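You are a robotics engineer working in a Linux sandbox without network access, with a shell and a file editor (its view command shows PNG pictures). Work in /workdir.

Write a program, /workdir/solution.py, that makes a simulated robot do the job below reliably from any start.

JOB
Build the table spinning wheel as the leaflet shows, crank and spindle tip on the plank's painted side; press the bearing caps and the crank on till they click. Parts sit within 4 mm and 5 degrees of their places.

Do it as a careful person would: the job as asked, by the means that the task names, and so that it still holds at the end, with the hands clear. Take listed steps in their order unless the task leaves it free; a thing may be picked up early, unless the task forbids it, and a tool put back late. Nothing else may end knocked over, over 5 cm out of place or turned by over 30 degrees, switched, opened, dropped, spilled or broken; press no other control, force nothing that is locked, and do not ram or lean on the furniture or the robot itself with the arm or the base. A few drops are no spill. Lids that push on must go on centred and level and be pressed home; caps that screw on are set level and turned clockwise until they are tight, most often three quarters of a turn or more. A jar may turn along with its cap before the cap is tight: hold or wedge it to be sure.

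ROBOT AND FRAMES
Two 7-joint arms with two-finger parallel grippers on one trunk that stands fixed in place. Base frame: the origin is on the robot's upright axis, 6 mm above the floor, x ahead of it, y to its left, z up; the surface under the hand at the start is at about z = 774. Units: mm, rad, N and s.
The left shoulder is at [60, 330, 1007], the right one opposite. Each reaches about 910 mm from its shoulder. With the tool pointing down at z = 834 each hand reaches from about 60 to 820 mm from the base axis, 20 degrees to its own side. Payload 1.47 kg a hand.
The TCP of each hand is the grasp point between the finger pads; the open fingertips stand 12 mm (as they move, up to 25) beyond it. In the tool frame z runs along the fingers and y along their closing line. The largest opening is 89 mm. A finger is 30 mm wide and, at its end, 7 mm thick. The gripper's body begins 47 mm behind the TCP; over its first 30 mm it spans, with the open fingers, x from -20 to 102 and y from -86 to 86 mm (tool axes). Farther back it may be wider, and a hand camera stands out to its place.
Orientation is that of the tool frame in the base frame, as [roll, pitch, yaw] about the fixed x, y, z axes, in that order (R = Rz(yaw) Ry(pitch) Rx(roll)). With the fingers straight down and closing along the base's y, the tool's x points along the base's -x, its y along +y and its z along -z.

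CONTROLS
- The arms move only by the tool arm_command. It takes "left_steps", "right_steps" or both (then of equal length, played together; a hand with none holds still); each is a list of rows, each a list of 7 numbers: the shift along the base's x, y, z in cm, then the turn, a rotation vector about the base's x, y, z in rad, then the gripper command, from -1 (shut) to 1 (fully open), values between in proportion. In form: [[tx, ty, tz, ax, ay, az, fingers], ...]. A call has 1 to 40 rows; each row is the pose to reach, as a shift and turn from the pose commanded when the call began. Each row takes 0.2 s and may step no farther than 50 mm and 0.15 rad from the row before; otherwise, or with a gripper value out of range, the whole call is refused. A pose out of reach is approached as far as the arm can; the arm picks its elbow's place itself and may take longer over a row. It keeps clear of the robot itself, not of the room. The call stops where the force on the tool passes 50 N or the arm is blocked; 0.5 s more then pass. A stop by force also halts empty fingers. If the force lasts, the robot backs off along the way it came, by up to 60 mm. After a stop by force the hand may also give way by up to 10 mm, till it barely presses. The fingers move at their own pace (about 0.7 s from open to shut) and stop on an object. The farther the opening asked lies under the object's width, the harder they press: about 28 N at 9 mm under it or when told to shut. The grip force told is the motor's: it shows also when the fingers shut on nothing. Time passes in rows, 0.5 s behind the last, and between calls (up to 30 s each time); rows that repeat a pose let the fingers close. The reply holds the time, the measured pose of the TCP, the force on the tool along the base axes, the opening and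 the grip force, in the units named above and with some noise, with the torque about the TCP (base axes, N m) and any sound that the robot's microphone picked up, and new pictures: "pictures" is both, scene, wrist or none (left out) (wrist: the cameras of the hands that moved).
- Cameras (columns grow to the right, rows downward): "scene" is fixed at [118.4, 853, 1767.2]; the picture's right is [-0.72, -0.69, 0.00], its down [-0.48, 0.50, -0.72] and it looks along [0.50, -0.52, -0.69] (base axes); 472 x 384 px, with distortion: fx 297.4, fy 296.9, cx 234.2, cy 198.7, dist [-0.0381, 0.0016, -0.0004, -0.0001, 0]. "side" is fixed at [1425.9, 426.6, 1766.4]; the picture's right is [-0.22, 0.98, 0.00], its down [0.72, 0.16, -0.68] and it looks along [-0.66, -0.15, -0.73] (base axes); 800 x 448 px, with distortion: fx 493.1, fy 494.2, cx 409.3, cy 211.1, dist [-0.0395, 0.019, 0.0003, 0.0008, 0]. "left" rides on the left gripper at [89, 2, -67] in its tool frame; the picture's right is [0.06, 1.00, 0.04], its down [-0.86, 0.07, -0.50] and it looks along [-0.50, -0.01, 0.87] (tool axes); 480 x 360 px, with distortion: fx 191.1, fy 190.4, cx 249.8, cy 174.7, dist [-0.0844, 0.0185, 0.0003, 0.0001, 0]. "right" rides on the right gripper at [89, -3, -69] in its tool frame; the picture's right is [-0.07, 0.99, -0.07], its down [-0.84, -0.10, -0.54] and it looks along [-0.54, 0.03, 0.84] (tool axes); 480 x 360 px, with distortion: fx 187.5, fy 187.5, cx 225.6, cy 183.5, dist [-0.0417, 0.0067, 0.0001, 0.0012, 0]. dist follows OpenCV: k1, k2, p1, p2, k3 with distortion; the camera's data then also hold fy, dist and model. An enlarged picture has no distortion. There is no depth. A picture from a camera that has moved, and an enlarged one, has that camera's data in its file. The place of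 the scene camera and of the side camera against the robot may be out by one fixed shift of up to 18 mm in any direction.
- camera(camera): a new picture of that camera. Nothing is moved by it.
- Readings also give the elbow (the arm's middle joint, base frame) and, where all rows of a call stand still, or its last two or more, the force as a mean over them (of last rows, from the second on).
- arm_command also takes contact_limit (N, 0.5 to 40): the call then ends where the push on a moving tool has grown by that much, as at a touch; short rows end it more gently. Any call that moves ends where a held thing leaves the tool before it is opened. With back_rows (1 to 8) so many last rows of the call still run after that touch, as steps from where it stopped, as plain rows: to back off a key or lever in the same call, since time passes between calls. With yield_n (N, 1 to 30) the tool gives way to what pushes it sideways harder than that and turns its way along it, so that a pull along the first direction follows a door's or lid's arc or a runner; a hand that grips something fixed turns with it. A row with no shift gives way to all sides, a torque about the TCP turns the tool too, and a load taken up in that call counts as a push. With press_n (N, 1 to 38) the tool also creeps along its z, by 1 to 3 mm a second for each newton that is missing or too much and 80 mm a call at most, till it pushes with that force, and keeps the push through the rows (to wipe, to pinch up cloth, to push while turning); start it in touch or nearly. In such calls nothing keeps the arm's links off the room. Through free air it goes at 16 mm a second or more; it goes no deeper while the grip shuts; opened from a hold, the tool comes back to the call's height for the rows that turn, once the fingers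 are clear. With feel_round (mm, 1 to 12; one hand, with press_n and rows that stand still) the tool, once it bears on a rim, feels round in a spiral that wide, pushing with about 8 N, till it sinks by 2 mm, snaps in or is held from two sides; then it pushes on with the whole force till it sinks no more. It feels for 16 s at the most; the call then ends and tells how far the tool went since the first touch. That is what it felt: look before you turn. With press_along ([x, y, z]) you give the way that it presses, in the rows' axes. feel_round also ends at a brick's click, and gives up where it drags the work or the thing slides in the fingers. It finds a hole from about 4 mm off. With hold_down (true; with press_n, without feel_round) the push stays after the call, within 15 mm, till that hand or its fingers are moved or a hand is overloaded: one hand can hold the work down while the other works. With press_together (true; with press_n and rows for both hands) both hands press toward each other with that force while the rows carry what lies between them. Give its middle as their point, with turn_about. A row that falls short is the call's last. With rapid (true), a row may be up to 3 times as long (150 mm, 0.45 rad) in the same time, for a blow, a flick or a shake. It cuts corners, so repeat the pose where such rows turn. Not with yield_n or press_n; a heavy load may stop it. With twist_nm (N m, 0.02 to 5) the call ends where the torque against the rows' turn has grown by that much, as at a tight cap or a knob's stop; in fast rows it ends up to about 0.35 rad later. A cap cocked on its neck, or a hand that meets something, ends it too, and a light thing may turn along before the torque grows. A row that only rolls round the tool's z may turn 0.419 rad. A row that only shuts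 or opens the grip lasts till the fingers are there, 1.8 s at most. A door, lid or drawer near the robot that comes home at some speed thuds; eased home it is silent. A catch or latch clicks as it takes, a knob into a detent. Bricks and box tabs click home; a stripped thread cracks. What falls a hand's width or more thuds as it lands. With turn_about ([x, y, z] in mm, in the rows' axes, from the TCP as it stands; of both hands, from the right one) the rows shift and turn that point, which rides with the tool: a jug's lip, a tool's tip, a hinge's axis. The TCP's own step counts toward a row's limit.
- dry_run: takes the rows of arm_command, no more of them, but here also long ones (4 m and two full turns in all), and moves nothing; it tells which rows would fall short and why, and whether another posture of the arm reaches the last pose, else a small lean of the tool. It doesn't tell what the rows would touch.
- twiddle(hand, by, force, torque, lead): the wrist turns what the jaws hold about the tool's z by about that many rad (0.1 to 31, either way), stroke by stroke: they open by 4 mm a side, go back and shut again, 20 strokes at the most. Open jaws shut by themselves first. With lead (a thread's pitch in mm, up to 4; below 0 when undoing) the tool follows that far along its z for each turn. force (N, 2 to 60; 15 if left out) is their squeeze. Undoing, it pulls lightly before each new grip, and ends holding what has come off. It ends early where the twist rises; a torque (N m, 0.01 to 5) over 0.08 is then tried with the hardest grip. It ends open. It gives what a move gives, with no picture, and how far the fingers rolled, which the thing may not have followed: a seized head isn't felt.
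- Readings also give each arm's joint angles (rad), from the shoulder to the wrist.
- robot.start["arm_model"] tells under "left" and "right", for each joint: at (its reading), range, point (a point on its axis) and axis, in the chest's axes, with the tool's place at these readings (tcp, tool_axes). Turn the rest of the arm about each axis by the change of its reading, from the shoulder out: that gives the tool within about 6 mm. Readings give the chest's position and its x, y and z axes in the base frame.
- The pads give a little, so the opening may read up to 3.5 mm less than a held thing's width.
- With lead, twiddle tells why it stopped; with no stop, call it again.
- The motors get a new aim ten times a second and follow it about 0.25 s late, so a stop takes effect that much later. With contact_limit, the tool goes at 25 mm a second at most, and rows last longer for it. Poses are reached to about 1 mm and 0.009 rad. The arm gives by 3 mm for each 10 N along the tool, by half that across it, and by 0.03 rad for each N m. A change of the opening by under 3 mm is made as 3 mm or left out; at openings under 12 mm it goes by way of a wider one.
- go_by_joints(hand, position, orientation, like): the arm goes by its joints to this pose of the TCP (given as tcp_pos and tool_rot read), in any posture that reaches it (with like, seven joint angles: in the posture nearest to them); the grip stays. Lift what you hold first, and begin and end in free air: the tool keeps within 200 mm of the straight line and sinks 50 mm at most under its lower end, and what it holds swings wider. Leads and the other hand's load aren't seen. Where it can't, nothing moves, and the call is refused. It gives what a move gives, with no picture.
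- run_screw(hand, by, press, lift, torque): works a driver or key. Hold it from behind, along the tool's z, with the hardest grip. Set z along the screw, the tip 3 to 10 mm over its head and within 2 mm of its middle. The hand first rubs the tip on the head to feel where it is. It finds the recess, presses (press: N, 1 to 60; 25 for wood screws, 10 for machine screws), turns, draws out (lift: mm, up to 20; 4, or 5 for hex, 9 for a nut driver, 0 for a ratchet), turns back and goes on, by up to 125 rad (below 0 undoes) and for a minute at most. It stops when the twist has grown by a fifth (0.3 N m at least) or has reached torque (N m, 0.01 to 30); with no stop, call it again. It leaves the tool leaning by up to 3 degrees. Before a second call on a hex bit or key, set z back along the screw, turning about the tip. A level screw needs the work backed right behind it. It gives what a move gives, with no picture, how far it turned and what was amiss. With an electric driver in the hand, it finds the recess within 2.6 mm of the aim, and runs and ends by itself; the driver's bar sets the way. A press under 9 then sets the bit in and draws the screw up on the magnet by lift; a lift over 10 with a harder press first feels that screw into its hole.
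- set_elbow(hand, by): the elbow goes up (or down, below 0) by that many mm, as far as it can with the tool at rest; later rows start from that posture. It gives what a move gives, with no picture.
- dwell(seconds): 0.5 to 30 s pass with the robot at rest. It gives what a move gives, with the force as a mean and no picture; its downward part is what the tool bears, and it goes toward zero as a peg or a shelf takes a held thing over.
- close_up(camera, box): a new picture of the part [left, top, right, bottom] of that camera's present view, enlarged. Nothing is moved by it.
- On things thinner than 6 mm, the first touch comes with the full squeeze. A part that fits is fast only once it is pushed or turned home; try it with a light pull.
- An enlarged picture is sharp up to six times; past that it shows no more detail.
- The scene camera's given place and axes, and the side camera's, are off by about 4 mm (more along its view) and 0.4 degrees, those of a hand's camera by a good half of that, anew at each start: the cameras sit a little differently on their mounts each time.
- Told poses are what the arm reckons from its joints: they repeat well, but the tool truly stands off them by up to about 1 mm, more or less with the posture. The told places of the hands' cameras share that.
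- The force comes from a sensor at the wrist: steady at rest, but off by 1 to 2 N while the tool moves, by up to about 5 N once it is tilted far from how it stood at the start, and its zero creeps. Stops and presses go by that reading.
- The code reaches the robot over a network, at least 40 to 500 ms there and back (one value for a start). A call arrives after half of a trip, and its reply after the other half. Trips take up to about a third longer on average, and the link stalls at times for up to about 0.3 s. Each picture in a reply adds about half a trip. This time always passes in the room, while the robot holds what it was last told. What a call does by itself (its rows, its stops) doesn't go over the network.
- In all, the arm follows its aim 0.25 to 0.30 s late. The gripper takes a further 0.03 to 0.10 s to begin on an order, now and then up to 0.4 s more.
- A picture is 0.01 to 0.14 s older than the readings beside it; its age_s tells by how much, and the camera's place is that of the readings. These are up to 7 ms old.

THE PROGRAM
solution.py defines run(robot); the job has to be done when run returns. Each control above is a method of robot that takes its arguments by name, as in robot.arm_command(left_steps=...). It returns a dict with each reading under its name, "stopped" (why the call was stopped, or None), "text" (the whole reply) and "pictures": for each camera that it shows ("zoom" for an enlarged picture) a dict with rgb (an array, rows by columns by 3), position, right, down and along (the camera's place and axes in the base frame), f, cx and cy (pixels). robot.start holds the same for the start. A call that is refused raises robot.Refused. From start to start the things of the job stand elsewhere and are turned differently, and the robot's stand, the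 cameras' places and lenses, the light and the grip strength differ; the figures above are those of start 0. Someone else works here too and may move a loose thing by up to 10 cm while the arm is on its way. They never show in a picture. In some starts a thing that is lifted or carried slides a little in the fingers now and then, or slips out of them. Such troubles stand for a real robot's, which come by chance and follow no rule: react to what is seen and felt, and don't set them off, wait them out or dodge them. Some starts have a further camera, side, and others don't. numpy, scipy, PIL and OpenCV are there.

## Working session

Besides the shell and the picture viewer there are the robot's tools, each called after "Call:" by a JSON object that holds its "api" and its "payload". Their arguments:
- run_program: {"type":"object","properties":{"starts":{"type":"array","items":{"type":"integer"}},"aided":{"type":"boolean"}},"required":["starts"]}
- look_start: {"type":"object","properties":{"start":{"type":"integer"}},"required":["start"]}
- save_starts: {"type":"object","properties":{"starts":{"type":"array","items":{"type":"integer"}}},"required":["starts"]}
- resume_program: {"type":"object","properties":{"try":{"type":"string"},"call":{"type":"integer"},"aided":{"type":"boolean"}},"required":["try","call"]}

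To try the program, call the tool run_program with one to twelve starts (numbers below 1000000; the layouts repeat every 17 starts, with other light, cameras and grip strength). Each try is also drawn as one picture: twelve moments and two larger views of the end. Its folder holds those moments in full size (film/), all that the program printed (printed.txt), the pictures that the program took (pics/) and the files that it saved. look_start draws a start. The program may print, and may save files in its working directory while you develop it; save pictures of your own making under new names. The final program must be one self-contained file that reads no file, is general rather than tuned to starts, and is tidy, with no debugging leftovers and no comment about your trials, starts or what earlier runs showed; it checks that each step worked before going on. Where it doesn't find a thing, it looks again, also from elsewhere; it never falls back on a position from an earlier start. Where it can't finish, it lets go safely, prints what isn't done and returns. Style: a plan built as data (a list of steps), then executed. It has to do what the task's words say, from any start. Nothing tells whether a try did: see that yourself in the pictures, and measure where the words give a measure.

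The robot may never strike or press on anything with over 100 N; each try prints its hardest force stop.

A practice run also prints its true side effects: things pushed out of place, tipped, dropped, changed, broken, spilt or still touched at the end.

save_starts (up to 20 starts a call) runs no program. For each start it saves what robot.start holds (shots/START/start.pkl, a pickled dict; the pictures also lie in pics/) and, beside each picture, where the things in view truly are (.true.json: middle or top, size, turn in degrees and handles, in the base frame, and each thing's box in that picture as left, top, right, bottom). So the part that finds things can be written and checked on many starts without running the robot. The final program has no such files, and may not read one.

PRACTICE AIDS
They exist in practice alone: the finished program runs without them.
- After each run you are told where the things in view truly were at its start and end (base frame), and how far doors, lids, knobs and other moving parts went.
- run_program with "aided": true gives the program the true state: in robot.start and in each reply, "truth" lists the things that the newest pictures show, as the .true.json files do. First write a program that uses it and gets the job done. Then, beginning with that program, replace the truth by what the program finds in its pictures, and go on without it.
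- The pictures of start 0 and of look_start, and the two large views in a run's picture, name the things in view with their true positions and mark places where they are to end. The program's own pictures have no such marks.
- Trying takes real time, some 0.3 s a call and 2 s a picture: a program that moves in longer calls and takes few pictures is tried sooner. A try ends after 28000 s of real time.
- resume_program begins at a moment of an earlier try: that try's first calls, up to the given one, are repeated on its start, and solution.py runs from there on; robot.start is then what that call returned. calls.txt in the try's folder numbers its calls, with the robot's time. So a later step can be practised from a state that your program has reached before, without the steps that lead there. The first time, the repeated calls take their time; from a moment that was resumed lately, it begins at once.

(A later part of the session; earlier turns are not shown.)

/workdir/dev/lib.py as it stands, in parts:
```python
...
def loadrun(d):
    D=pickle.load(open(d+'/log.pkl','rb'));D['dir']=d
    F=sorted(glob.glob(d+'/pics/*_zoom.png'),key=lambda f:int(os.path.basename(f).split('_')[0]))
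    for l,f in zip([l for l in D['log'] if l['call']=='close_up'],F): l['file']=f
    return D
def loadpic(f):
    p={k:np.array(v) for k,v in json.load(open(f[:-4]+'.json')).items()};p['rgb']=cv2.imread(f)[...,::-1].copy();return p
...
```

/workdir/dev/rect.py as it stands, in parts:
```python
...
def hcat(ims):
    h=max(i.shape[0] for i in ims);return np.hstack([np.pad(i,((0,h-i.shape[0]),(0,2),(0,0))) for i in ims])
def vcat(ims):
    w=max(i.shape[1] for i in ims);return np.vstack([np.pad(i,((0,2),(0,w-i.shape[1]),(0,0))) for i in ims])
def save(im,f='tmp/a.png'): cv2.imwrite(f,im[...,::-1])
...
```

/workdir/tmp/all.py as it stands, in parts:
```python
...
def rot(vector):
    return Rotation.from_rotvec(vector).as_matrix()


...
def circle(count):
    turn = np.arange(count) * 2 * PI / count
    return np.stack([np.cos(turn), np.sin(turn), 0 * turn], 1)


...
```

```bash
cd /workdir && cat src/e_arm.py src/f_finding.py
```

```text
# ---------------------------------------------------------------------------- the arms

UPPER_ARM, ELBOW_OFFSET, FOREARM, FOREARM_OFFSET, WRIST_OFFSET, HAND_LENGTH = 293, 52.5, 342.5, 77.5, 76, 246.8
LONGEST_STRETCH = 640
DOWN = np.diag([1.0, -1.0, -1.0])
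Posture = namedtuple("Posture", "stretch bend roll radial wrist elbow")


class Trouble(Exception):
    """Something did not go as planned; the step may be tried again."""


class Dropped(Trouble):
    """The part has left the fingers."""


class Arm:
    """One arm with its gripper and camera. All arms share the newest readings."""

    def __init__(self, robot, name, readings):
        self.robot, self.name, self.readings = robot, name, readings
        self.side = 1 if name == "left" else -1
        self.shoulder = np.add(readings["chest position"], robot.start["arm_model"][name]["point"][0])
        self.lens = robot.start["pictures"].get(name) or robot.camera(camera=name)["pictures"][name]
        self.mount = inv(self.pose) @ camera_pose(self.lens)
        self.correction = np.eye(4)
        self.asked_opening = self.opening
        self.load = None

    def reading(self, what):
        return np.array(self.readings[f"{self.name}_{what}"], float)

    @property
    def pose(self):
        return pose(Rotation.from_euler("xyz", self.reading("tool_rot")).as_matrix(), self.reading("tcp_pos"))

    @property
    def opening(self):
        return float(self.reading("gripper_width"))

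    def posture(self, tools):
        """The arm's posture, elbow up, for one tool pose or many."""
        x, z, position = (tools[..., :3, k] for k in (0, 2, 3))
        upper, fore = np.hypot(UPPER_ARM, ELBOW_OFFSET), np.hypot(FOREARM, FOREARM_OFFSET)
        flange = position - HAND_LENGTH * z - self.shoulder
        forearm = unit(flange * [1, 1, 0])
        for _ in range(7):
            radial = unit(forearm - dot(forearm, z)[..., None] * z)
            wrist = flange - WRIST_OFFSET * radial
            stretch, out = norm(wrist, axis=-1), unit(wrist * [1, 1, 0])
            corner = np.arccos(np.clip((fore ** 2 + stretch ** 2 - upper ** 2) / (2 * fore * stretch), -1, 1))
            slope = (angle(wrist, Z) + corner)[..., None]
            lean = slope + np.arctan2(FOREARM_OFFSET, FOREARM)
            forearm = out * np.sin(lean) + Z * np.cos(lean)
        elbow = wrist - fore * (out * np.sin(slope) + Z * np.cos(slope))
        roll = np.arctan2(dot(np.cross(radial, x), z), dot(radial, x))
        return Posture(stretch, angle(forearm, z), roll, radial, wrist + self.shoulder, elbow + self.shoulder)

    def strain(self, tools):
        """A cost for awkward postures; infinite where the pose is out of reach."""
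        posture = self.posture(tools)
        cost = (0.1 * abs(posture.roll) + 3 * np.maximum(abs(posture.roll) - 2.6, 0)
                + 0.02 * np.maximum(posture.stretch - 610, 0) + 2 * np.maximum(0.7 - posture.bend, 0))
        reached = ((posture.stretch < LONGEST_STRETCH) & (posture.bend > 0.3) & (posture.bend < 2.8)
                   & (norm((posture.wrist - self.shoulder)[..., :2], axis=-1) > 190) & (posture.wrist[..., 0] > 170))
        return np.where(reached, cost, np.inf)

    def sweep(self, stations, wound=None):
        """Closely spaced poses through the stations, with the wrist rolling the way its joint allows."""
        rolls = self.posture(np.array(stations)).roll
        if wound is not None:
            rolls[0] += 2 * PI * round((wound - rolls[0]) / (2 * PI))
        path = [stations[0][None]]
        for a, b, roll_a, roll_b in zip(stations, stations[1:], rolls, rolls[1:]):
            distance = norm((b - a)[:3, 3])
            count = int(max(distance / 12, (abs(roll_b - roll_a) + 2 * angle(a[:3, 2], b[:3, 2])) / 0.07)) + 1
            share = np.arange(1, count + 1) / count
            tools = a + (b - a) * share[:, None, None]
            z = tools[:, :3, 2] = unit(tools[:, :3, 2])
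            roll, radial = (roll_a + (roll_b - roll_a) * share)[:, None], self.posture(tools).radial
            tools[:, :3, 0] = radial * np.cos(roll) + np.cross(z, radial) * np.sin(roll)
            tools[:, :3, 1] = np.cross(z, tools[:, :3, 0])
            path.append(tools)
        return np.concatenate(path)

    @property
    def wound(self):
        return -self.side * self.reading("joint angles")[6]

    def command(self, rows, **options):
        """Plays rows of shift (mm) and turn from the commanded pose."""
        fingers = float(np.clip(2 * self.asked_opening / FULL_OPENING - 1, -1, 1))
        steps = [[*(np.array(row) / [10, 10, 10, 1, 1, 1]).tolist(), fingers] for row in rows]
        return self.digest(self.robot.arm_command(**{f"{self.name}_steps": steps}, **options))

    def digest(self, reply):
        self.readings.update(reply)
        if self.load and self.opening < 0.4 * self.load.width:
            raise Dropped(f"the {self.load.part.kind.name} left the fingers")
        return reply

    def follow(self, path, pace=35.0, turn_pace=0.13):
        """Moves through the poses in free air, by at most so much a row."""
        path = np.array([self.pose, *path])
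        turns = rotvec(path[1:] @ inv(path[:-1]))
        lengths = np.maximum(norm(np.diff(path[:, :3, 3], axis=0), axis=1) / pace, norm(turns, axis=1) / turn_pace)
        marks = np.r_[0, np.cumsum(lengths + 1e-9)]
        ease = min(0.5, marks[-1] / 3)
        stops = np.r_[np.linspace(ease, marks[-1] - ease, int(marks[-1] - 2 * ease) + 2), marks[-1]]
        poses = []
        for place in np.interp(stops, marks, np.arange(len(marks))):
            k = min(int(place), len(turns) - 1)
            share = place - k
            poses.append(pose(rot(turns[k] * share) @ path[k, :3, :3], (path[k] + (path[k + 1] - path[k]) * share)[:3, 3]))
        base = path[0]
        for first in range(0, len(poses), 40):
            chunk = poses[first:first + 40]
            reply = self.command([np.r_[(tool - base)[:3, 3], rotvec(tool @ inv(base))] for tool in chunk])
            base = chunk[-1]
            if reply["stopped"]:
                raise Trouble(reply["stopped"])
            if "out of reach" in reply["text"]:
                raise Trouble(f"the {self.name} arm fell short")

    def nudge(self, by, pace=20.0, **options):
        count = min(40, int(norm(by) / pace) + 1)
        return self.command([np.r_[np.multiply(by, (k + 1) / count), 0, 0, 0] for k in range(count)], **options)

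    def settle(self, target, point=(0, 0, 0)):
        """Goes to a pose nearby and corrects it till the given point of the tool frame is right."""
        for _ in range(3):
            if (norm(apply(target, point) - apply(self.pose, point)) < 0.3
                    and norm(rotvec(target @ inv(self.pose))) < 0.008):
                return
            self.follow([target], pace=15)

    def grip(self, opening):
        self.asked_opening = min(opening, FULL_OPENING)
        return self.command(np.zeros((2, 6)))

    def unwind(self):
        """Brings the elbow back over the line from shoulder to wrist; only in free air."""
        posture, joints = self.posture(self.pose), self.reading("joint angles")
        out = unit((posture.wrist - self.shoulder) * [1, 1, 0])
        upper = posture.elbow - self.shoulder
        like = [-self.side * np.arctan2(out[1], out[0]),
                np.arctan2(upper @ out, upper[2]) - np.arctan2(ELBOW_OFFSET, UPPER_ARM),
                0, joints[3], 0, posture.bend, -self.side * np.clip(posture.roll, -2.9, 2.9)]
        self.digest(self.robot.go_by_joints(hand=self.name, position=self.reading("tcp_pos").tolist(),
                                            orientation=self.reading("tool_rot").tolist(),
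                                            like=[float(joint) for joint in like]))

    def look(self, points, margin=6.0):
        """An enlarged picture that takes in the points and so many mm round them."""
        camera, lens = self.pose @ self.mount @ self.correction, self.lens
        local = apply(inv(camera), np.atleast_2d(points))
        local = np.vstack([local + way * margin for way in circle(4)])
        slopes = np.clip(local[:, :2] / np.maximum(local[:, 2:], 10), -1.4, 1.4)
        squared = dot(slopes, slopes)[:, None]
        k1, k2 = lens.get("dist", (0, 0))[:2]
        pixels = slopes * (1 + k1 * squared + k2 * squared ** 2) * lens["f"] + [lens["cx"], lens["cy"]]
        size = np.array(lens["rgb"].shape[1::-1])
        low, high = np.clip(pixels.min(0), 0, size), np.clip(pixels.max(0), 0, size)
        half = size / 2 * max(((high - low) / size).max(), 1 / 6)
        middle = np.clip((low + high) / 2, half, size - half)
        box = np.rint(np.r_[middle - half, middle + half]).astype(int).tolist()
        return View(self.robot.close_up(camera=self.name, box=box)["pictures"]["zoom"], self.correction)

    def viewpoints(self, target, distance):
        """Tool poses from which the camera has the target in its free field at that distance."""
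        choices = grid(np.arange(24) * PI / 12, np.arange(-0.8, 0.5, 0.2), (-0.35, 0, 0.35), (-0.45, -0.1))
        tools = np.tile(np.eye(4), (len(choices), 1, 1))
        tools[:, :3, :3] = Rotation.from_euler("ZYX", choices[:, :3]).as_matrix() @ DOWN
        seen_at = apply(self.mount, unit(np.outer(choices[:, 3], Y) + Z) * distance)
        tools[:, :3, 3] = target - np.einsum("nij,nj->ni", tools[:, :3, :3], seen_at)
        return tools[np.isfinite(self.strain(tools))]


# ---------------------------------------------------------------------------- plank and boards

SOCKETS = np.array([*TALL_SOCKETS, *SHORT_SOCKETS, DISTAFF_HOLE], float)


def plan_view(view, image, centre, half, cell):
    """The image as seen straight from above on the level of centre, and the place of each cell."""
    steps = np.arange(-half, half, cell)
    places = (grid(steps, steps, [0]) + centre).reshape(len(steps), len(steps), 3)
    pixels = view.project(places).astype(np.float32)
    return cv2.remap(image, pixels, None, cv2.INTER_LINEAR, borderMode=cv2.BORDER_REPLICATE), places


def spot_plank(view, centre, scale):
    """A rough pose of the plank from its five dark sockets in bright frames, or None."""
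    light, places = plan_view(view, np.ascontiguousarray(view.lab[..., 0]), centre, 450, 1.5)
    frames = cv2.dilate(light, np.ones((6, 6)))
    around = np.sort([np.roll(frames, np.rint(way[:2] * 7).astype(int), (0, 1)) for way in circle(8)], axis=0)[1]
    hole = cv2.GaussianBlur(light, (0, 0), 2.2)
    contrast = cv2.GaussianBlur((around - hole) / (around + 15), (0, 0), 1)
    peaks = np.argwhere((contrast == cv2.dilate(contrast, np.ones((11, 11)))) & (contrast > 0.2))
    peaks = peaks[np.argsort(-contrast[tuple(peaks.T)])[:60]]
    spots, pattern = places[tuple(peaks.T)] @ [1, 1j, 0], SOCKETS @ [1, 1j] * scale
    best, found = 3.5, None
    for a, b in itertools.permutations(spots, 2):
        gain = (b - a) / (pattern[3] - pattern[0])
        if 0.85 < abs(gain) < 1.15:
            matched = spots[abs((a + gain * (pattern - pattern[0]))[:, None] - spots).argmin(1)]
            gain, origin = np.polyfit(pattern, matched, 1)
            miss = abs(gain * pattern + origin - matched).max()
            if miss < best:
                position = view.eye + ([origin.real, origin.imag, centre[2]] - view.eye) / abs(gain)
                best, found = miss, pose(rot(Z * np.angle(gain)), position)
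    return found


def spot_board(view, centre, scale):
    """The pose of the rectangle of a board's size that is most clearly yellower than its surroundings."""
    yellow = np.arctan2(view.lab[..., 2] - view.lab[..., 1], view.lab[..., 2] + view.lab[..., 1] + 8)
    yellow = np.clip(yellow, 0, 0.7) * ramp(view.lab[..., 2], 4, 12) * ramp(view.lab[..., 0], 20, 45)
    yellow, places = plan_view(view, yellow.astype(np.float32), centre, 420, 3)
    steps = np.arange(-66, 67) * 3.0
    half = np.array(BOARD_SIZE[:2]) * scale / 2
    best = -np.inf, None
    for yaw in np.radians(np.arange(0, 180, 2)):
        local = (grid(steps, steps, [0]) @ rot(Z * yaw))[:, :2]
        outside = (abs(local) - half).max(1).reshape(len(steps), -1)
        inner, outer = (outside < 0) & (outside > -18), (outside > 0) & (outside < 18)
        score = cv2.filter2D(yellow, -1, inner / inner.sum() - outer / outer.sum(), borderType=cv2.BORDER_CONSTANT)
        if score.max() > best[0]:
            best = score.max(), pose(rot(Z * yaw), places[np.unravel_index(score.argmax(), score.shape)])
    return best[1]


Sighting = namedtuple("Sighting", "arm camera plank scale information")


def calibrate(sightings, arms):
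    """The plank's pose and size and the cameras' true seats, from views of the plank by both hands."""
    arm_noise = np.diag([0.3, 0.3, 0.3, 0.0007, 0.0007, 0.0007]) ** 2
    whiteners = [inv(np.linalg.cholesky(inv(seen.information) + arm_noise)) for seen in sightings]

    def unpack(x):
        seats = {arm: pose(rot(seat[3:]), seat[:3]) for arm, seat in zip(arms, x[5:].reshape(-1, 6))}
        return pose(rot(Z * x[3]), x[:3]), x[4], seats

    def misses(x):
        plank, scale, seats = unpack(x)
        rows = [x[5:] / ([4, 4, 8, 0.006, 0.006, 0.006] * len(arms))]
        for seen, whiten in zip(sightings, whiteners):
            found = seen.camera @ seats[seen.arm] @ pose(seen.plank[:3, :3], seen.plank[:3, 3] * scale / seen.scale)
            rows.append(whiten @ np.r_[(found - plank)[:3, 3], rotvec(found @ inv(plank))])
        return np.concatenate(rows)

    last = sightings[-1].camera @ sightings[-1].plank
    start = np.r_[last[:3, 3], np.arctan2(last[1, 0], last[0, 0]), sightings[-1].scale, np.zeros(6 * len(arms))]
    solution = least_squares(misses, start, x_scale="jac")
    return *unpack(solution.x), abs(solution.fun).max()
```

```bash
cd /workdir && cat dev/lib.py dev/rec.py dev/exp1.py; ls runs shots | head -80
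```

```text
import glob,pickle,sys,time
sys.path.insert(0,'/workdir/dev')
exec(compile(''.join(open(f).read() for f in sorted(glob.glob('/workdir/src/*.py'))),'/workdir/tmp/all.py','exec'))
open('/workdir/tmp/all.py','w').write(''.join(open(f).read() for f in sorted(glob.glob('/workdir/src/*.py'))))
from rect import hcat,vcat,save,rect
np.set_printoptions(precision=2,suppress=True,linewidth=200)
def draw(view,items,blockers=(),k=1.0):
    im=cv2.resize((view.rgb*255).astype('u1'),None,fx=k,fy=k,interpolation=cv2.INTER_CUBIC if k>=1 else cv2.INTER_AREA)
    for sh,T in items:
        for u in (view.project(view.edges(sh,T,blockers)[0])+.5)*k-.5:
            cv2.circle(im,tuple(int(round(x*16)) for x in u),10,(0,255,255),-1,cv2.LINE_AA,4)
    return im
def yawof(T): return np.degrees(np.arctan2(T[1,0],T[0,0]))
def truepose(t,s):
    n=t['name'];R=rot(Z*np.radians(t['yaw']));c=np.array(t['centre']);f=t['foot_top_z'][0]
    if 'plank' in n: return pose(R,[c[0],c[1],f+26*s])
    if 'board' in n: return pose(R,[c[0],c[1],f+22*s])
    if n=='spoked wheel': return pose(R@rot(X*PI/2),c+R@Y*8.5*s)
    if n=='green spindle': return pose(R@rot(X*PI/2),c+R@Y*23*s)
    if 'crank' in n: return pose(R@rot(-Z*PI/2),np.array([c[0],c[1],f])+R@Y*19*s)
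    return pose(R,[c[0],c[1],f])
import json,os
def loadrun(d):
    D=pickle.load(open(d+'/log.pkl','rb'));D['dir']=d
    F=sorted(glob.glob(d+'/pics/*_zoom.png'),key=lambda f:int(os.path.basename(f).split('_')[0]))
    for l,f in zip([l for l in D['log'] if l['call']=='close_up'],F): l['file']=f
    return D
def loadpic(f):
    p={k:np.array(v) for k,v in json.load(open(f[:-4]+'.json')).items()};p['rgb']=cv2.imread(f)[...,::-1].copy();return p
def grippers(l): return [(gripper_shape(l['w'][k]),l['tcp'][k]) for k in l['w']]


# ---- dev recorder
import pickle as _pk, traceback as _tb
LOG=[]; TAG=['']; NOTE=[]
np.set_printoptions(precision=2,suppress=True,linewidth=200)
class Rec:
    def __init__(s,r): s._r=r; s.start=r.start; s.Refused=r.Refused; s.last=dict(r.start)
    def __getattr__(s,n):
        def f(**k):
            try: r=getattr(s._r,n)(**k)
            except s.Refused as e:
                print('   ##refused',n,e); raise
            s.last.update(r); L=s.last
            LOG.append(dict(n=len(LOG)+1,call=n,args=k,tag=TAG[0],cam=k.get('camera'),text=r['text'],truth=r.get('truth') if r.get('pictures') else None,
                tcp={h:pose(Rotation.from_euler('xyz',L[h+'_tool_rot']).as_matrix(),L[h+'_tcp_pos']) for h in('left','right')},w={h:L[h+'_gripper_width'] for h in('left','right')},q={h:L[h+'_joint angles'] for h in('left','right')}))
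            if n not in('close_up','camera'):
                x=[l for l in r['text'].split('\n') if not re.match(r'(left_|right_|chest|clock|(left|right) joints allow|stops so far)',l)]
                if x: print('   #%d'%len(LOG),' | '.join(x)[:420].replace('the commanded pose','cp').replace('the force on the tool','F'))
            return r
        return f
_run=run
def run(robot):
    try: _run(Rec(robot))
    except Exception: print(_tb.format_exc()[-1500:])
    finally:
        _pk.dump(dict(start={k:v for k,v in robot.start.items()},log=LOG,note=NOTE),open('log.pkl','wb'))
        print(' '*3000)
def run(robot):
    R=dict(robot.start); arms=[Arm(robot,n,R) for n in('left','right')]
    def go(a,T):
        if abs(a.reading('joint angles')[2])>1.6 and a.pose[2,3]>1050: print('unwind',a.reading('joint angles'));a.unwind();print(a.reading('joint angles'))
        p=a.sweep([a.pose,T],a.wound); q=p.copy(); q[:,2,3]=np.maximum(q[:,2,3],1060)
        a.follow([*q,T])
    park=lambda a:go(a,pose(rot(Z*a.side*.6)@DOWN,[470,640*a.side,1130]))
    S=[];s=.96;P=None
    park(arms[1])
    for a in arms:
        TAG[0]='overview'
        go(a,pose(rot(-Y*.45)@DOWN,[520,120*a.side,1170]));c=np.array([560,20,805.]);v=a.look(c,300)
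        Q=spot_plank(v,c,s);print(Q if Q is None else Q[:3,3]);P=P if Q is None else Q
        TAG[0]='calib';sh=plank_shape(s)
        for dist,roll,tilt in((520,0,0),(340,-2.1,.0),(330,-.8,-.6),(330,.8,.3),(340,2.1,-.3)):
            V=a.viewpoints(P[:3,3],dist);po=a.posture(V)
            cost=a.strain(V)+2*abs(po.roll-roll)+2*abs(-V[:,2,0]-tilt)+np.where((V[:,2,3]<1050)|(V[:,0,3]>700)|(V[:,0,3]<330)|((V@a.mount)[:,2,3]<1060),99,0)
            try: go(a,V[cost.argmin()])
            except Trouble as e: print(e)
            pts=apply(P,np.c_[SOCKETS,np.zeros(5)]*s);vs=[a.look(pts[:2],30),a.look(pts[2:],30)]
            sft=grid(np.arange(-20,21),np.arange(-20,21),[0]);best=(-1,)
            for dz in range(-24,25,4):
                Q=shifted(P,unit(P[:3,3]-vs[0].eye)*dz);sc=sum(v.likeness(sh,Q,sft,1.5,[]) for v in vs)
                if sc.max()>best[0]: best=sc.max(),shifted(Q,sft[sc.argmax()])
            f=fit(sh,best[1],[(v,[]) for v in vs],[10,10,10,.02,.02,.05],pivot=np.zeros(3),reaches=(4,3,2,1,.7,.7))
            S.append(Sighting(a,vs[0].told,inv(vs[0].pose)@f.pose,sh.scale,f.information))
            P,s,seats,worst=calibrate(S,arms);a.correction=seats[a];sh=plank_shape(s)
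            print(a.name,'cost %.1f'%cost.min(),'sup %.2f'%f.support,P[:3,3],'%.1f'%(s*380),'%.1f'%worst,seats[a][:3,3])
        park(a)
    for a in arms:a.correction=seats[a]
    NOTE.append(dict(P=P,s=s,fix={a.name:a.correction for a in arms}))
    T={}
    for t in robot.start['truth']: T.setdefault(t['name'],t)
    t=T['spinning wheel plank'];print('RESULT',P[:3,3]-[*t['centre'][:2],t['foot_top_z'][0]+26*s],s*380-t['size'][0])
    for a in arms:
        TAG[0]='boardview'
        go(a,pose(rot(-Y*.45)@DOWN,[560,340*a.side,1170]));c=np.array([640,340*a.side,P[2,3]-4*s]);v=a.look(c,270)
        B=spot_board(v,c,s);bs=board_shape(s);TAG[0]='board';v=a.look(apply(B,bs.corners),25)
        f=fit(bs,B,[(v,[])],[10,10,2,.001,.001,.1],reaches=(8,6,4,2,1,1));B=f.pose;print('board',B[:3,3],f.support,B[2,3]-P[2,3]);NOTE.append(B)
        if a.side<0:
            TAG[0]='leaflet';go(a,pose(rot(-Y*.3)@rot(Z*2.7)@DOWN,[540,-260,1120]));a.look([900,-270,900],210)
        for n,t in T.items():
            c=np.array(t['centre'])
            if c[1]*a.side>0 and n.split()[-1] in('cap','cone','wheel','post','crank','spindle'):
                for roll in(-1.9,1.0):
                    V=a.viewpoints(c,300 if c[2]<870 else 250);po=a.posture(V)
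                    cost=a.strain(V)+2*abs(po.roll-roll)+2*abs(-V[:,2,0]-.2)+np.where((V[:,2,3]<1045)|((V@a.mount)[:,0,3]>760)|((V@a.mount)[:,2,3]<1050),99,0)
                    if cost.min()>50: continue
                    try: go(a,V[cost.argmin()])
                    except Trouble as e: print(e)
                    TAG[0]=n;a.look(c,max(t['size'])*.62)
        park(a)
runs:
002_start0
003_start8
005_start0
006_start0
007_start2
008_start13
008_start15
008_start6

shots:
0
1
10
1019
1020
1021
1022
1023
1024
1025
1026
1027
1028
1029
1030
1031
1032
11
12
13
14
15
16
17
18
2
3
34
35
4
5
51
52
6
7
8
9
```

```bash
cd /workdir && cat dev/refine.py dev/rect.py dev/mont.py dev/lay.py; ls runs/008_start15 runs/008_start15/pics | head -60; cat runs/008_start15/printed.txt | head -60; ls start0/pics shots/3 shots/3/pics
```

```text
import re as _re
def refine(fn,groups,skip=(),extra=()):
    """groups: list of (scale, pose, sights, slack). Every distinct number in the function's source is a parameter."""
    src=open('/workdir/src/b_shapes.py').read()
    code=''.join(_re.search(r'def %s\(.*?\n\n\n'%f,src,_re.S).group(0) for f in (*extra,fn))
    keep={}
    def hide(m): k='@'+'abcdefghijklmnopqrstuvwxyz'[len(keep)%26]*(1+len(keep)//26)+'@';keep[k]=m.group(0);return k
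    code=_re.sub(r'rings=\([^)]*\)|circle\(\d+\)|\(-1, 1\)|bright_\w+=-?1|Shape\(.*\)|spacing = \d|np.roll\(.*\)|shape.skin.*|"""[^"]*"""',hide,code)
    pat=r'(?<![\w.])\d+\.?\d*'
    nums=[n for n in dict.fromkeys(_re.findall(pat,code)) if float(n)!=0 and float(n) not in skip]
    def build(n,s):
        c=_re.sub(pat,lambda m:repr(float(n)+1e-4) if m.group(0)==n else m.group(0),code)
        for k,v in keep.items(): c=c.replace(k,v)
        g=dict(globals());g['Shape']=lambda s,sp=2.0:Shape(s,sp*1.0037);exec(c.replace('spacing = 2','spacing = 2.007'),g);return g[fn](s)
    cache={};A=[];b=[];W=[];pri=[1/1.0]*len(nums)
    for gi,(s,T,sights,slack) in enumerate(groups):
        if s not in cache: cache[s]=[build(n,s) for n in [None]+nums]
        S=cache[s];pri+=list(1/np.array(slack))
        for v,bl in sights:
            eye=apply(inv(T),v.eye);E=[x.edges(eye)[:,:3] for x in S]
            p,n,br=v.edges(S[0],T,bl)
            if not len(p) or len({len(e) for e in E})>1: continue
            idx=cKDTree(apply(T,E[0])).query(p)[1];gap,c=v.match(p,n,br,.8)
            push=np.column_stack([n,-dot(n,(v.project(p)-v.centre)/v.f)])@v.pose[:3,:3].T
            J=np.zeros((len(p),len(nums)+6*len(groups)),'f4')
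            for k,e in enumerate(E[1:]): J[:,k]=dot(push,(e-E[0])[idx]@T[:3,:3].T)/1e-4
            J[:,len(nums)+6*gi:len(nums)+6*gi+6]=np.column_stack([push,np.cross(p-T[:3,3],push)])
            A.append(J);b.append(gap);W.append(c/(.09+v.pixel_size(p)**2))
    A=np.vstack(A);b=np.concatenate(b);W=np.concatenate(W);x=np.zeros(A.shape[1])
    for t in(1,.7,.5,.4,.3,.3,.3):
        w=(W/(1+((b-A@x)/t)**2)**2).astype('f4');H=(A.T*w)@A+np.diag(pri)**2;x=np.linalg.solve(H,A.T@(w*b))
    sd=np.sqrt(np.diag(inv(H)))
    print(fn,'  '.join(f'{n}>{float(n)+d:.2f}'+('?' if e>.15 else '') for n,d,e in zip(nums,x,sd) if e<.5))
import pickle,numpy as np,cv2
def rect(pic,o,ex,ey,x0,x1,y0,y1,res=4,s=0.984,grid=10):
    ex=np.array(ex,float)*s;ey=np.array(ey,float)*s
    X,Y=np.meshgrid(np.arange(x0,x1,1/res),np.arange(y1,y0,-1/res))
    P=np.array(o)+X[...,None]*ex+Y[...,None]*ey-pic['position']
    z=P@pic['along'];u=P@pic['right']/z*pic['f']+pic['cx'];v=P@pic['down']/z*pic['f']+pic['cy']
    im=cv2.remap(pic['rgb'],(u-.5).astype('f4'),(v-.5).astype('f4'),cv2.INTER_CUBIC)
    ov=im.copy()
    for x in range(int(np.ceil(x0/grid))*grid,x1,grid):
        c=int((x-x0)*res);cv2.line(ov,(c,0),(c,9999),(0,0,255),1)
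    for y in range(int(np.ceil(y0/grid))*grid,y1,grid):
        c=int((y1-y)*res);cv2.line(ov,(0,c),(9999,c),(0,0,255),1)
    im=cv2.addWeighted(im,.75,ov,.25,0)
    for x in range(int(np.ceil(x0/grid))*grid,x1,grid): cv2.putText(im,str(x),(int((x-x0)*res)-8,10),0,.33,(0,0,255))
    for y in range(int(np.ceil(y0/grid))*grid,y1,grid): cv2.putText(im,str(y),(0,int((y1-y)*res)+4),0,.33,(0,0,255))
    return im
def hcat(ims):
    h=max(i.shape[0] for i in ims);return np.hstack([np.pad(i,((0,h-i.shape[0]),(0,2),(0,0))) for i in ims])
def vcat(ims):
    w=max(i.shape[1] for i in ims);return np.vstack([np.pad(i,((0,2),(0,w-i.shape[1]),(0,0))) for i in ims])
def save(im,f='tmp/a.png'): cv2.imwrite(f,im[...,::-1])
def ax(d): a=np.radians(d);return np.array([np.cos(a),np.sin(a),0]),np.array([-np.sin(a),np.cos(a),0])
import sys
from PIL import Image, ImageDraw
def mont(files,out,cols=2,scale=1.0):
    ims=[Image.open(f).convert('RGB') for f in files]
    ims=[i.resize((int(i.width*scale),int(i.height*scale)),Image.LANCZOS) for i in ims]
    w=max(i.width for i in ims);h=max(i.height for i in ims)
    rows=(len(ims)+cols-1)//cols
    M=Image.new('RGB',(w*cols,h*rows))
    d=ImageDraw.Draw(M)
    for k,i in enumerate(ims):
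        M.paste(i,((k%cols)*w,(k//cols)*h))
        d.text(((k%cols)*w+2,(k//cols)*h+2),'/'.join(files[k].replace('/pics','').split('/')[-2:]),fill=(0,255,255))
    M.save(out)
if __name__=='__main__':
    mont(sys.argv[4:],sys.argv[1],int(sys.argv[2]),float(sys.argv[3]))
import json,pickle,sys,numpy as np
for s in sys.argv[1:]:
    st=pickle.load(open(f'shots/{s}/start.pkl','rb'))
    T={}
    for c in st['pictures']:
        for t in json.load(open(f'shots/{s}/pics/000_{c}.true.json'))['things']:
            T[(t['name'],tuple(t['centre']))]=t
    print('==',s,list(st['pictures']),st['pictures']['scene']['position'],st['pictures']['scene']['rgb'].shape,st['pictures']['scene']['f'],st['pictures'].get('side',{}).get('position'),st['left_tcp_pos'],st['right_tcp_pos'])
    print('; '.join(f"{k[0].split()[-1] if 'post' not in k[0] else k[0][:2]} {[int(x) for x in t['centre']]} {int(t.get('yaw',0))}".replace(', ',',') for k,t in sorted(T.items())))
runs/008_start15:
calls.txt
film
film.png
log.pkl
pics
printed.txt
solution.py

runs/008_start15/pics:
000_left.json
000_left.png
000_right.json
000_right.png
000_scene.json
000_scene.png
000_side.json
000_side.png
005_zoom.json
005_zoom.png
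007_zoom.json
007_zoom.png
008_zoom.json
008_zoom.png
011_zoom.json
011_zoom.png
012_zoom.json
012_zoom.png
014_zoom.json
014_zoom.png
015_zoom.json
015_zoom.png
018_zoom.json
018_zoom.png
019_zoom.json
019_zoom.png
021_zoom.json
021_zoom.png
022_zoom.json
022_zoom.png
026_zoom.json
026_zoom.png
029_zoom.json
029_zoom.png
030_zoom.json
030_zoom.png
032_zoom.json
032_zoom.png
033_zoom.json
033_zoom.png
036_zoom.json
036_zoom.png
037_zoom.json
037_zoom.png
039_zoom.json
039_zoom.png
040_zoom.json
040_zoom.png
043_zoom.json
043_zoom.png
[538.13 121.08 810.67]
left cost 0.0 sup 0.99 [539.38 109.25 782.77] 384.4 1.3 [ 0. -0. -0.]
left cost 0.3 sup 0.97 [541.17 121.47 814.81] 360.7 1.6 [ 0.19 -1.02 -1.09]
left cost 0.9 sup 0.99 [541.19 121.48 815.3 ] 361.2 2.1 [-0.03 -0.57 -2.03]
left cost 0.4 sup 0.96 [540.35 120.89 811.87] 361.9 2.2 [-0.83 -1.01  0.74]
left cost 0.5 sup 0.96 [540.02 120.81 812.56] 362.5 2.4 [-0.59 -0.24 -0.15]
[538.83 118.69 811.38]
right cost 0.5 sup 0.96 [540.01 120.81 812.58] 362.5 2.4 [ 1.3  -0.35  1.01]
right cost 0.4 sup 0.97 [540.02 120.81 812.51] 362.8 2.5 [ 0.45 -0.83 -0.1 ]
right cost 1.0 sup 0.96 [540.01 120.78 812.39] 363.0 2.5 [ 0.07 -0.96 -0.39]
right cost 0.4 sup 0.97 [540.03 120.74 812.  ] 363.1 2.4 [-0.06 -1.14 -0.32]
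right cost 0.9 sup 0.97 [540.02 120.72 811.91] 363.2 2.4 [-0.38 -1.05 -0.38]
RESULT [ 0.02 -0.28  0.06] -0.7933884310631356
board [606.66 466.78 807.83] 0.9658918714142282 -4.082394762576655
board [931.59 -27.96 807.53] 0.22596500436222547 -4.382298682617602
unwind [ 2.34 -0.24 -1.97  1.57 -0.04  1.56  1.16]
[0.14 0.11 0.08 1.57 0.16 1.57 1.  ]
                                                                                                                                                                                                                                                                                                                                                                                                                                                                                                                                                                                                                                                                                                                                                                                                                                                                                                                                                                                                                                                                                                                                                                                                                                                                                                                                                                                                                                                                                                                                                                                                                                                                                                                                                                                                                                                                                                                                                                                                                                                                                                                                     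                                                                                                                                                                                                                                                                                                                                                                                                                                                                                                                                                                                                                                                                                                                                                                                                                                                                                                                                                                                   
shots/3:
pics
start.pkl

shots/3/pics:
000_left.json
000_left.png
000_left.true.json
000_right.json
000_right.png
000_right.true.json
000_scene.json
000_scene.png
000_scene.true.json
000_side.json
000_side.png
000_side.true.json

start0/pics:
000_left.json
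000_left.png
000_right.json
000_right.png
000_scene.json
000_scene.png
000_side.json
000_side.png
```

View /workdir/start0/pics/000_side.png

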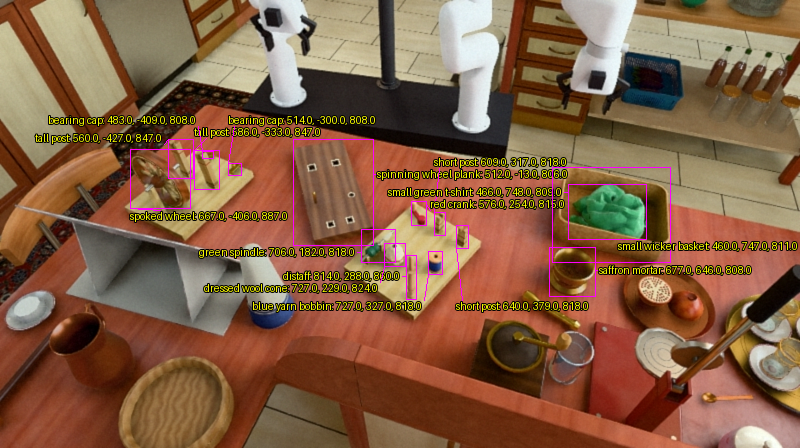

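```bash
cd /workdir && cat > tmp/t.py <<'E'
exec(open('dev/lib.py').read())
ims=[]
for st in (15,6,13):
    D=loadrun(f'runs/008_start{st}')
    for l in D['log']:
        if l['call']=='close_up' and l['tag'] in('boardview','leaflet'):
            p=loadpic(l['file']);print(st,l['tag'],l['file'],p['rgb'].shape)
            if st==15 or l['tag']=='leaflet': ims.append(cv2.resize(p['rgb'],(560,420),interpolation=cv2.INTER_AREA))
save(vcat([hcat(ims[:3]),hcat(ims[3:])]) if len(ims)>3 else hcat(ims))
E
python3 tmp/t.py
```

```text
15 boardview runs/008_start15/pics/048_zoom.png (358, 480, 3)
15 boardview runs/008_start15/pics/077_zoom.png (358, 480, 3)
15 leaflet runs/008_start15/pics/080_zoom.png (358, 480, 3)
6 boardview runs/008_start6/pics/049_zoom.png (358, 480, 3)
6 boardview runs/008_start6/pics/078_zoom.png (358, 480, 3)
6 leaflet runs/008_start6/pics/081_zoom.png (358, 480, 3)
13 boardview runs/008_start13/pics/054_zoom.png (358, 480, 3)
13 boardview runs/008_start13/pics/077_zoom.png (358, 480, 3)
13 leaflet runs/008_start13/pics/080_zoom.png (358, 480, 3)
```

View /workdir/tmp/a.png

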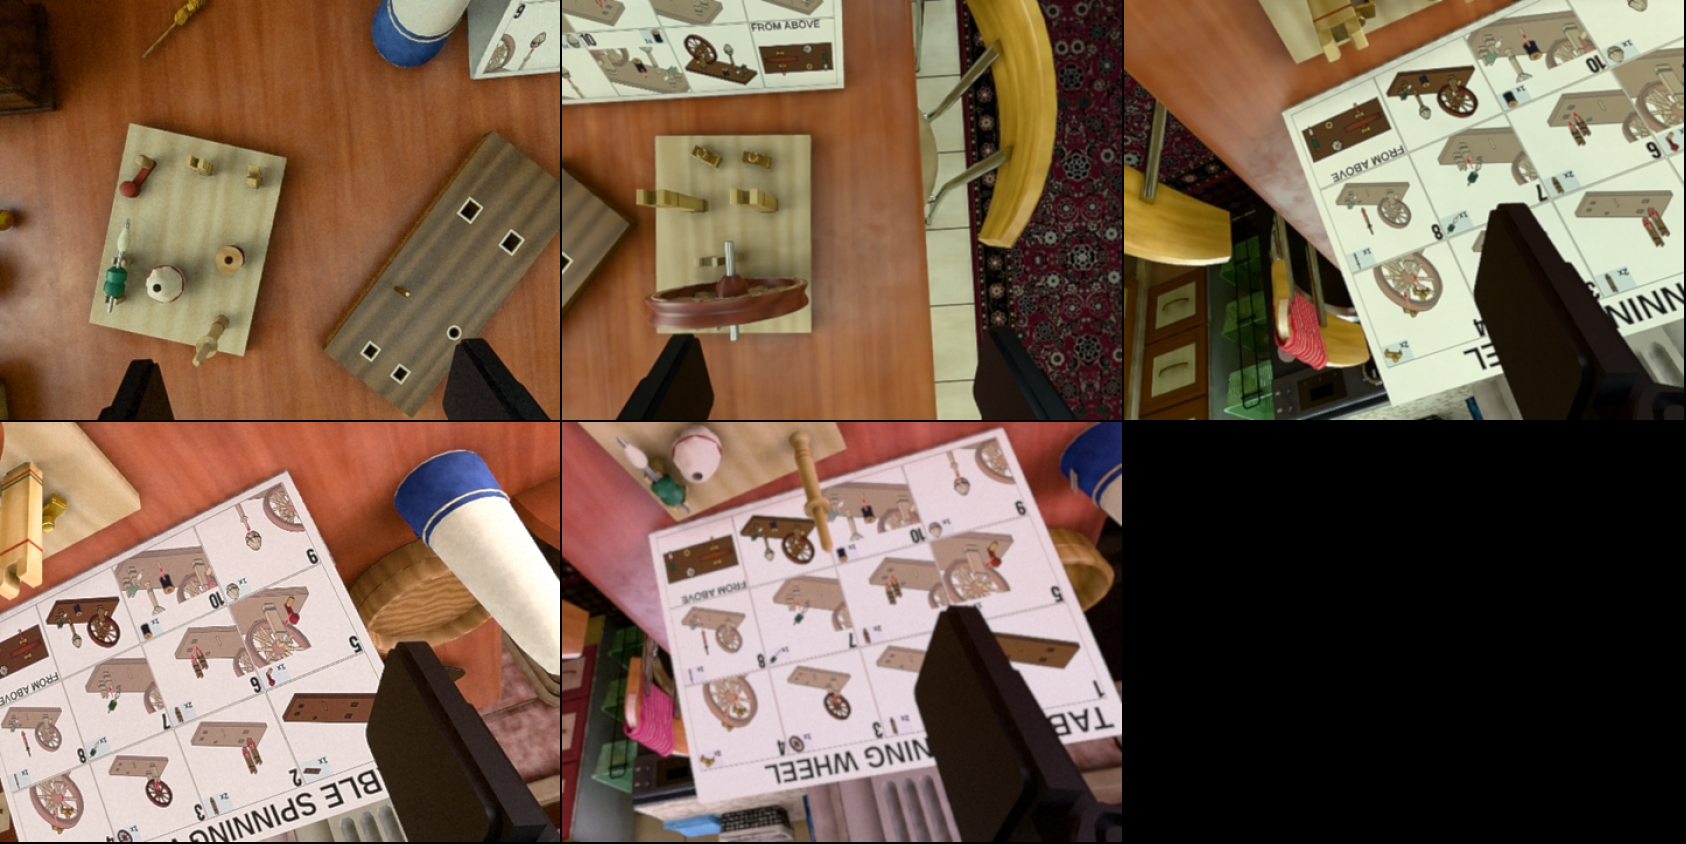

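```bash
cd /workdir
cat > dev/truth.py <<'E'
import json,pickle,glob
def things(s):
    T={}
    for f in glob.glob(f'/workdir/shots/{s}/pics/000_*.true.json'):
        for t in json.load(open(f))['things']: T[(t['name'],tuple(t['centre']))]=t
    return list(T.values())
E
cat > tmp/t.py <<'E'
exec(open('dev/lib.py').read())
from truth import things
print(things(0)[0]); names={}
ims=[]
for s in range(17):
    im=np.full((300,400,3),255,'u1');k=.25
    px=lambda p:(int(200-p[1]*k),int(300-(p[0]-50)*k))
    for t in things(s):
        names.setdefault(t['name'],[]).append(t['foot_top_z'][1]-t['foot_top_z'][0])
        c=np.array(t['centre']);R=rot(Z*np.radians(t.get('yaw',0)));h=np.array(t['size'])/2
        P=np.array([px(c+R@(h*[a,b,0])) for a,b in((1,1),(1,-1),(-1,-1),(-1,1))])
        top=t['foot_top_z'][1]-775
        cv2.polylines(im,[P],True,(255,0,0) if top>140 else (0,0,255) if top>60 else (0,150,0),1)
        if top>140 and t['name'].split()[-1] not in('wheel','distaff','post'): cv2.putText(im,'%d'%top,px(c),0,.35,(0,0,0))
        if 'plank' in t['name']: cv2.circle(im,px(c+R@[-85,-70,0]),3,(255,0,255),-1)
    cv2.putText(im,str(s),(5,290),0,.6,(0,0,0));ims.append(im)
    for y in(330,-330):cv2.circle(im,px((60,y)),4,(0,0,0),-1)
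save(vcat([hcat(ims[i:i+5]) for i in range(0,17,5)]))
print({n:(len(v),int(min(v)),int(max(v))) for n,v in names.items()})
H={}
for s in os.listdir('shots'):
    for t in things(s):
        if t['name'].split()[-1] in('cap','crank','cone','bobbin','spindle'): H.setdefault(t['name'],[]).append(round(t['foot_top_z'][1]-t['foot_top_z'][0]))
print({n:sorted(set(v)) for n,v in H.items()})
E
python3 tmp/t.py
```

```text
{'name': 'spinning wheel plank', 'centre': [512.0, -13.0, 806.0], 'size': [374.0, 153.0, 65.0], 'yaw': 30.0, 'tilt': 0, 'foot_top_z': [774.0, 839.0], 'box': [0, 171, 70, 249]}Traceback (most recent call last):
  File "/workdir/tmp/t.py", line 9, in <module>
    names.setdefault(t['name'],[]).append(t['foot_top_z'][1]-t['foot_top_z'][0])
                                          ~^^^^^^^^^^^^^^
KeyError: 'foot_top_z'
```

View /workdir/tmp/a.png

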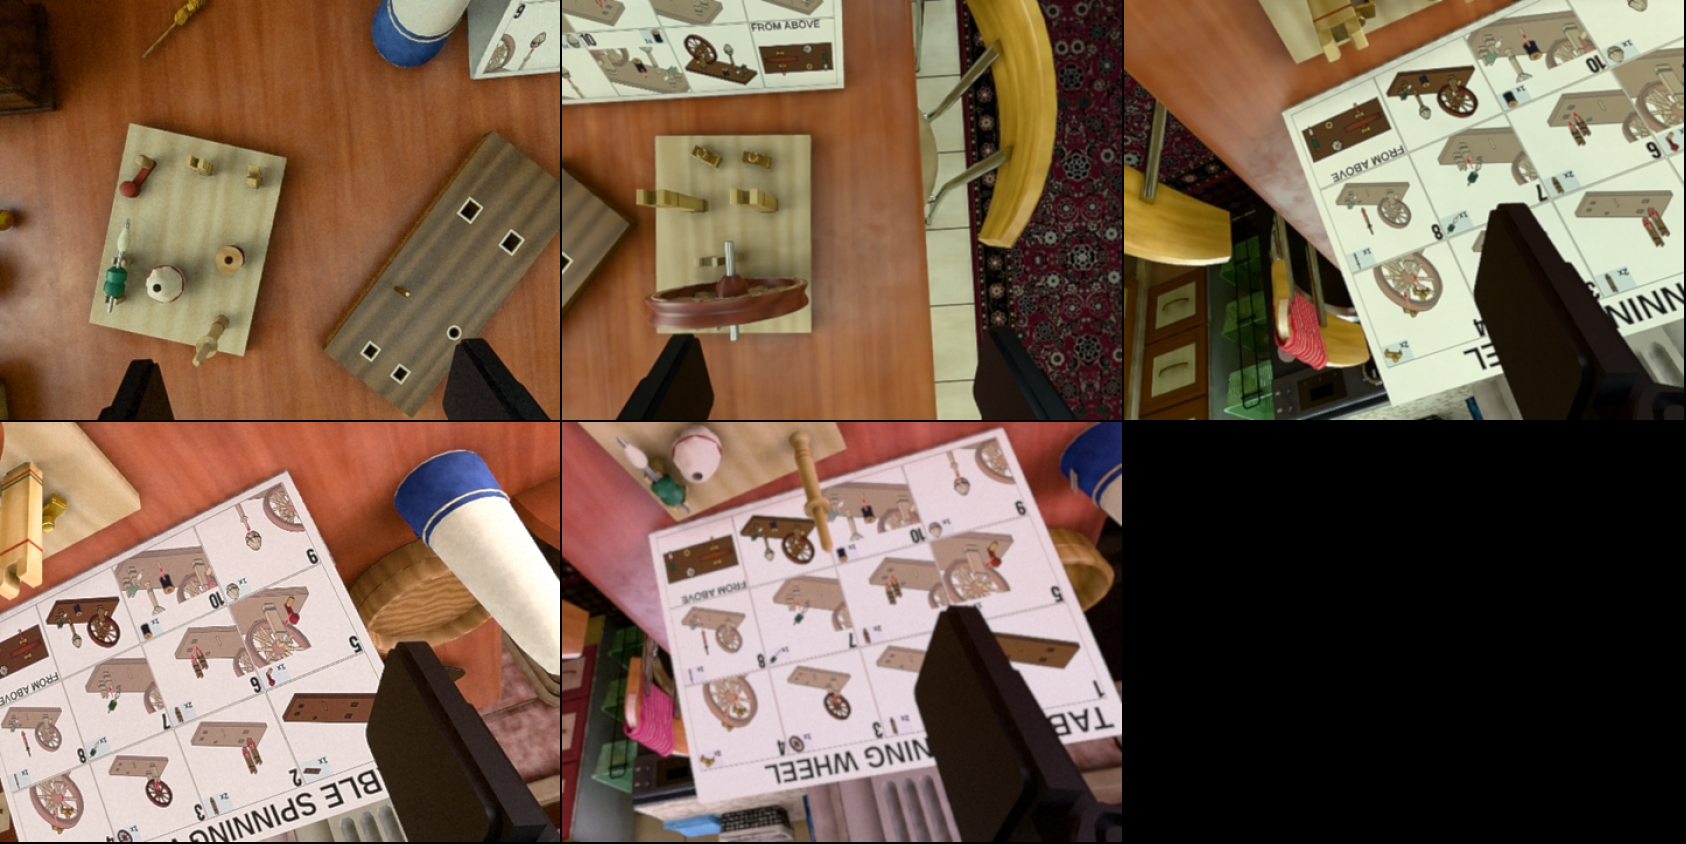

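```bash
cd /workdir && rm -f tmp/a.png && sed -i "s/^    for t in things(s):\$/    for t in [t for t in things(s) if 'foot_top_z' in t or (s==0 and print(t))]:/" tmp/t.py && python3 tmp/t.py
```

```text
{'name': 'spinning wheel plank', 'centre': [512.0, -13.0, 806.0], 'size': [374.0, 153.0, 65.0], 'yaw': 30.0, 'tilt': 0, 'foot_top_z': [774.0, 839.0], 'box': [0, 171, 70, 249]}
{'name': 'small green t-shirt', 'centre': [466.0, 748.0, 809.0], 'corners': [[562.0, 731.0, 816.0], [469.0, 845.0, 786.0], [362.0, 784.0, 782.0], [421.0, 655.0, 782.0]], 'top_z': 871.0, 'own_corners': [[441.0, 702.0, 781.0], [453.0, 766.0, 781.0], [453.0, 835.0, 781.0], [497.0, 679.0, 781.0]], 'lies_open': 0.2, 'neck': [485.0, 801.0, 802.0], 'box': [255, 155, 358, 247]}
{'spinning wheel plank': (17, 61, 66), 'tall post': (34, 128, 137), 'short post': (34, 73, 79), 'spoked wheel': (17, 164, 175), 'green spindle': (17, 24, 26), 'distaff': (17, 154, 164), 'dressed wool cone': (17, 54, 58), 'blue yarn bobbin': (17, 42, 46), 'bearing cap': (34, 23, 25), 'red crank': (17, 37, 40), 'small wicker basket': (3, 75, 75), 'saffron mortar': (2, 68, 68), 'spindle parts board': (12, 47, 50), 'wheel parts board': (5, 114, 116), 'pomegranate half': (1, 37, 37)}
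{'green spindle': [24, 25, 26], 'dressed wool cone': [54, 55, 56, 57, 58], 'blue yarn bobbin': [42, 43, 44, 45, 46], 'bearing cap': [23, 24, 25], 'red crank': [37, 38, 39, 40]}
```

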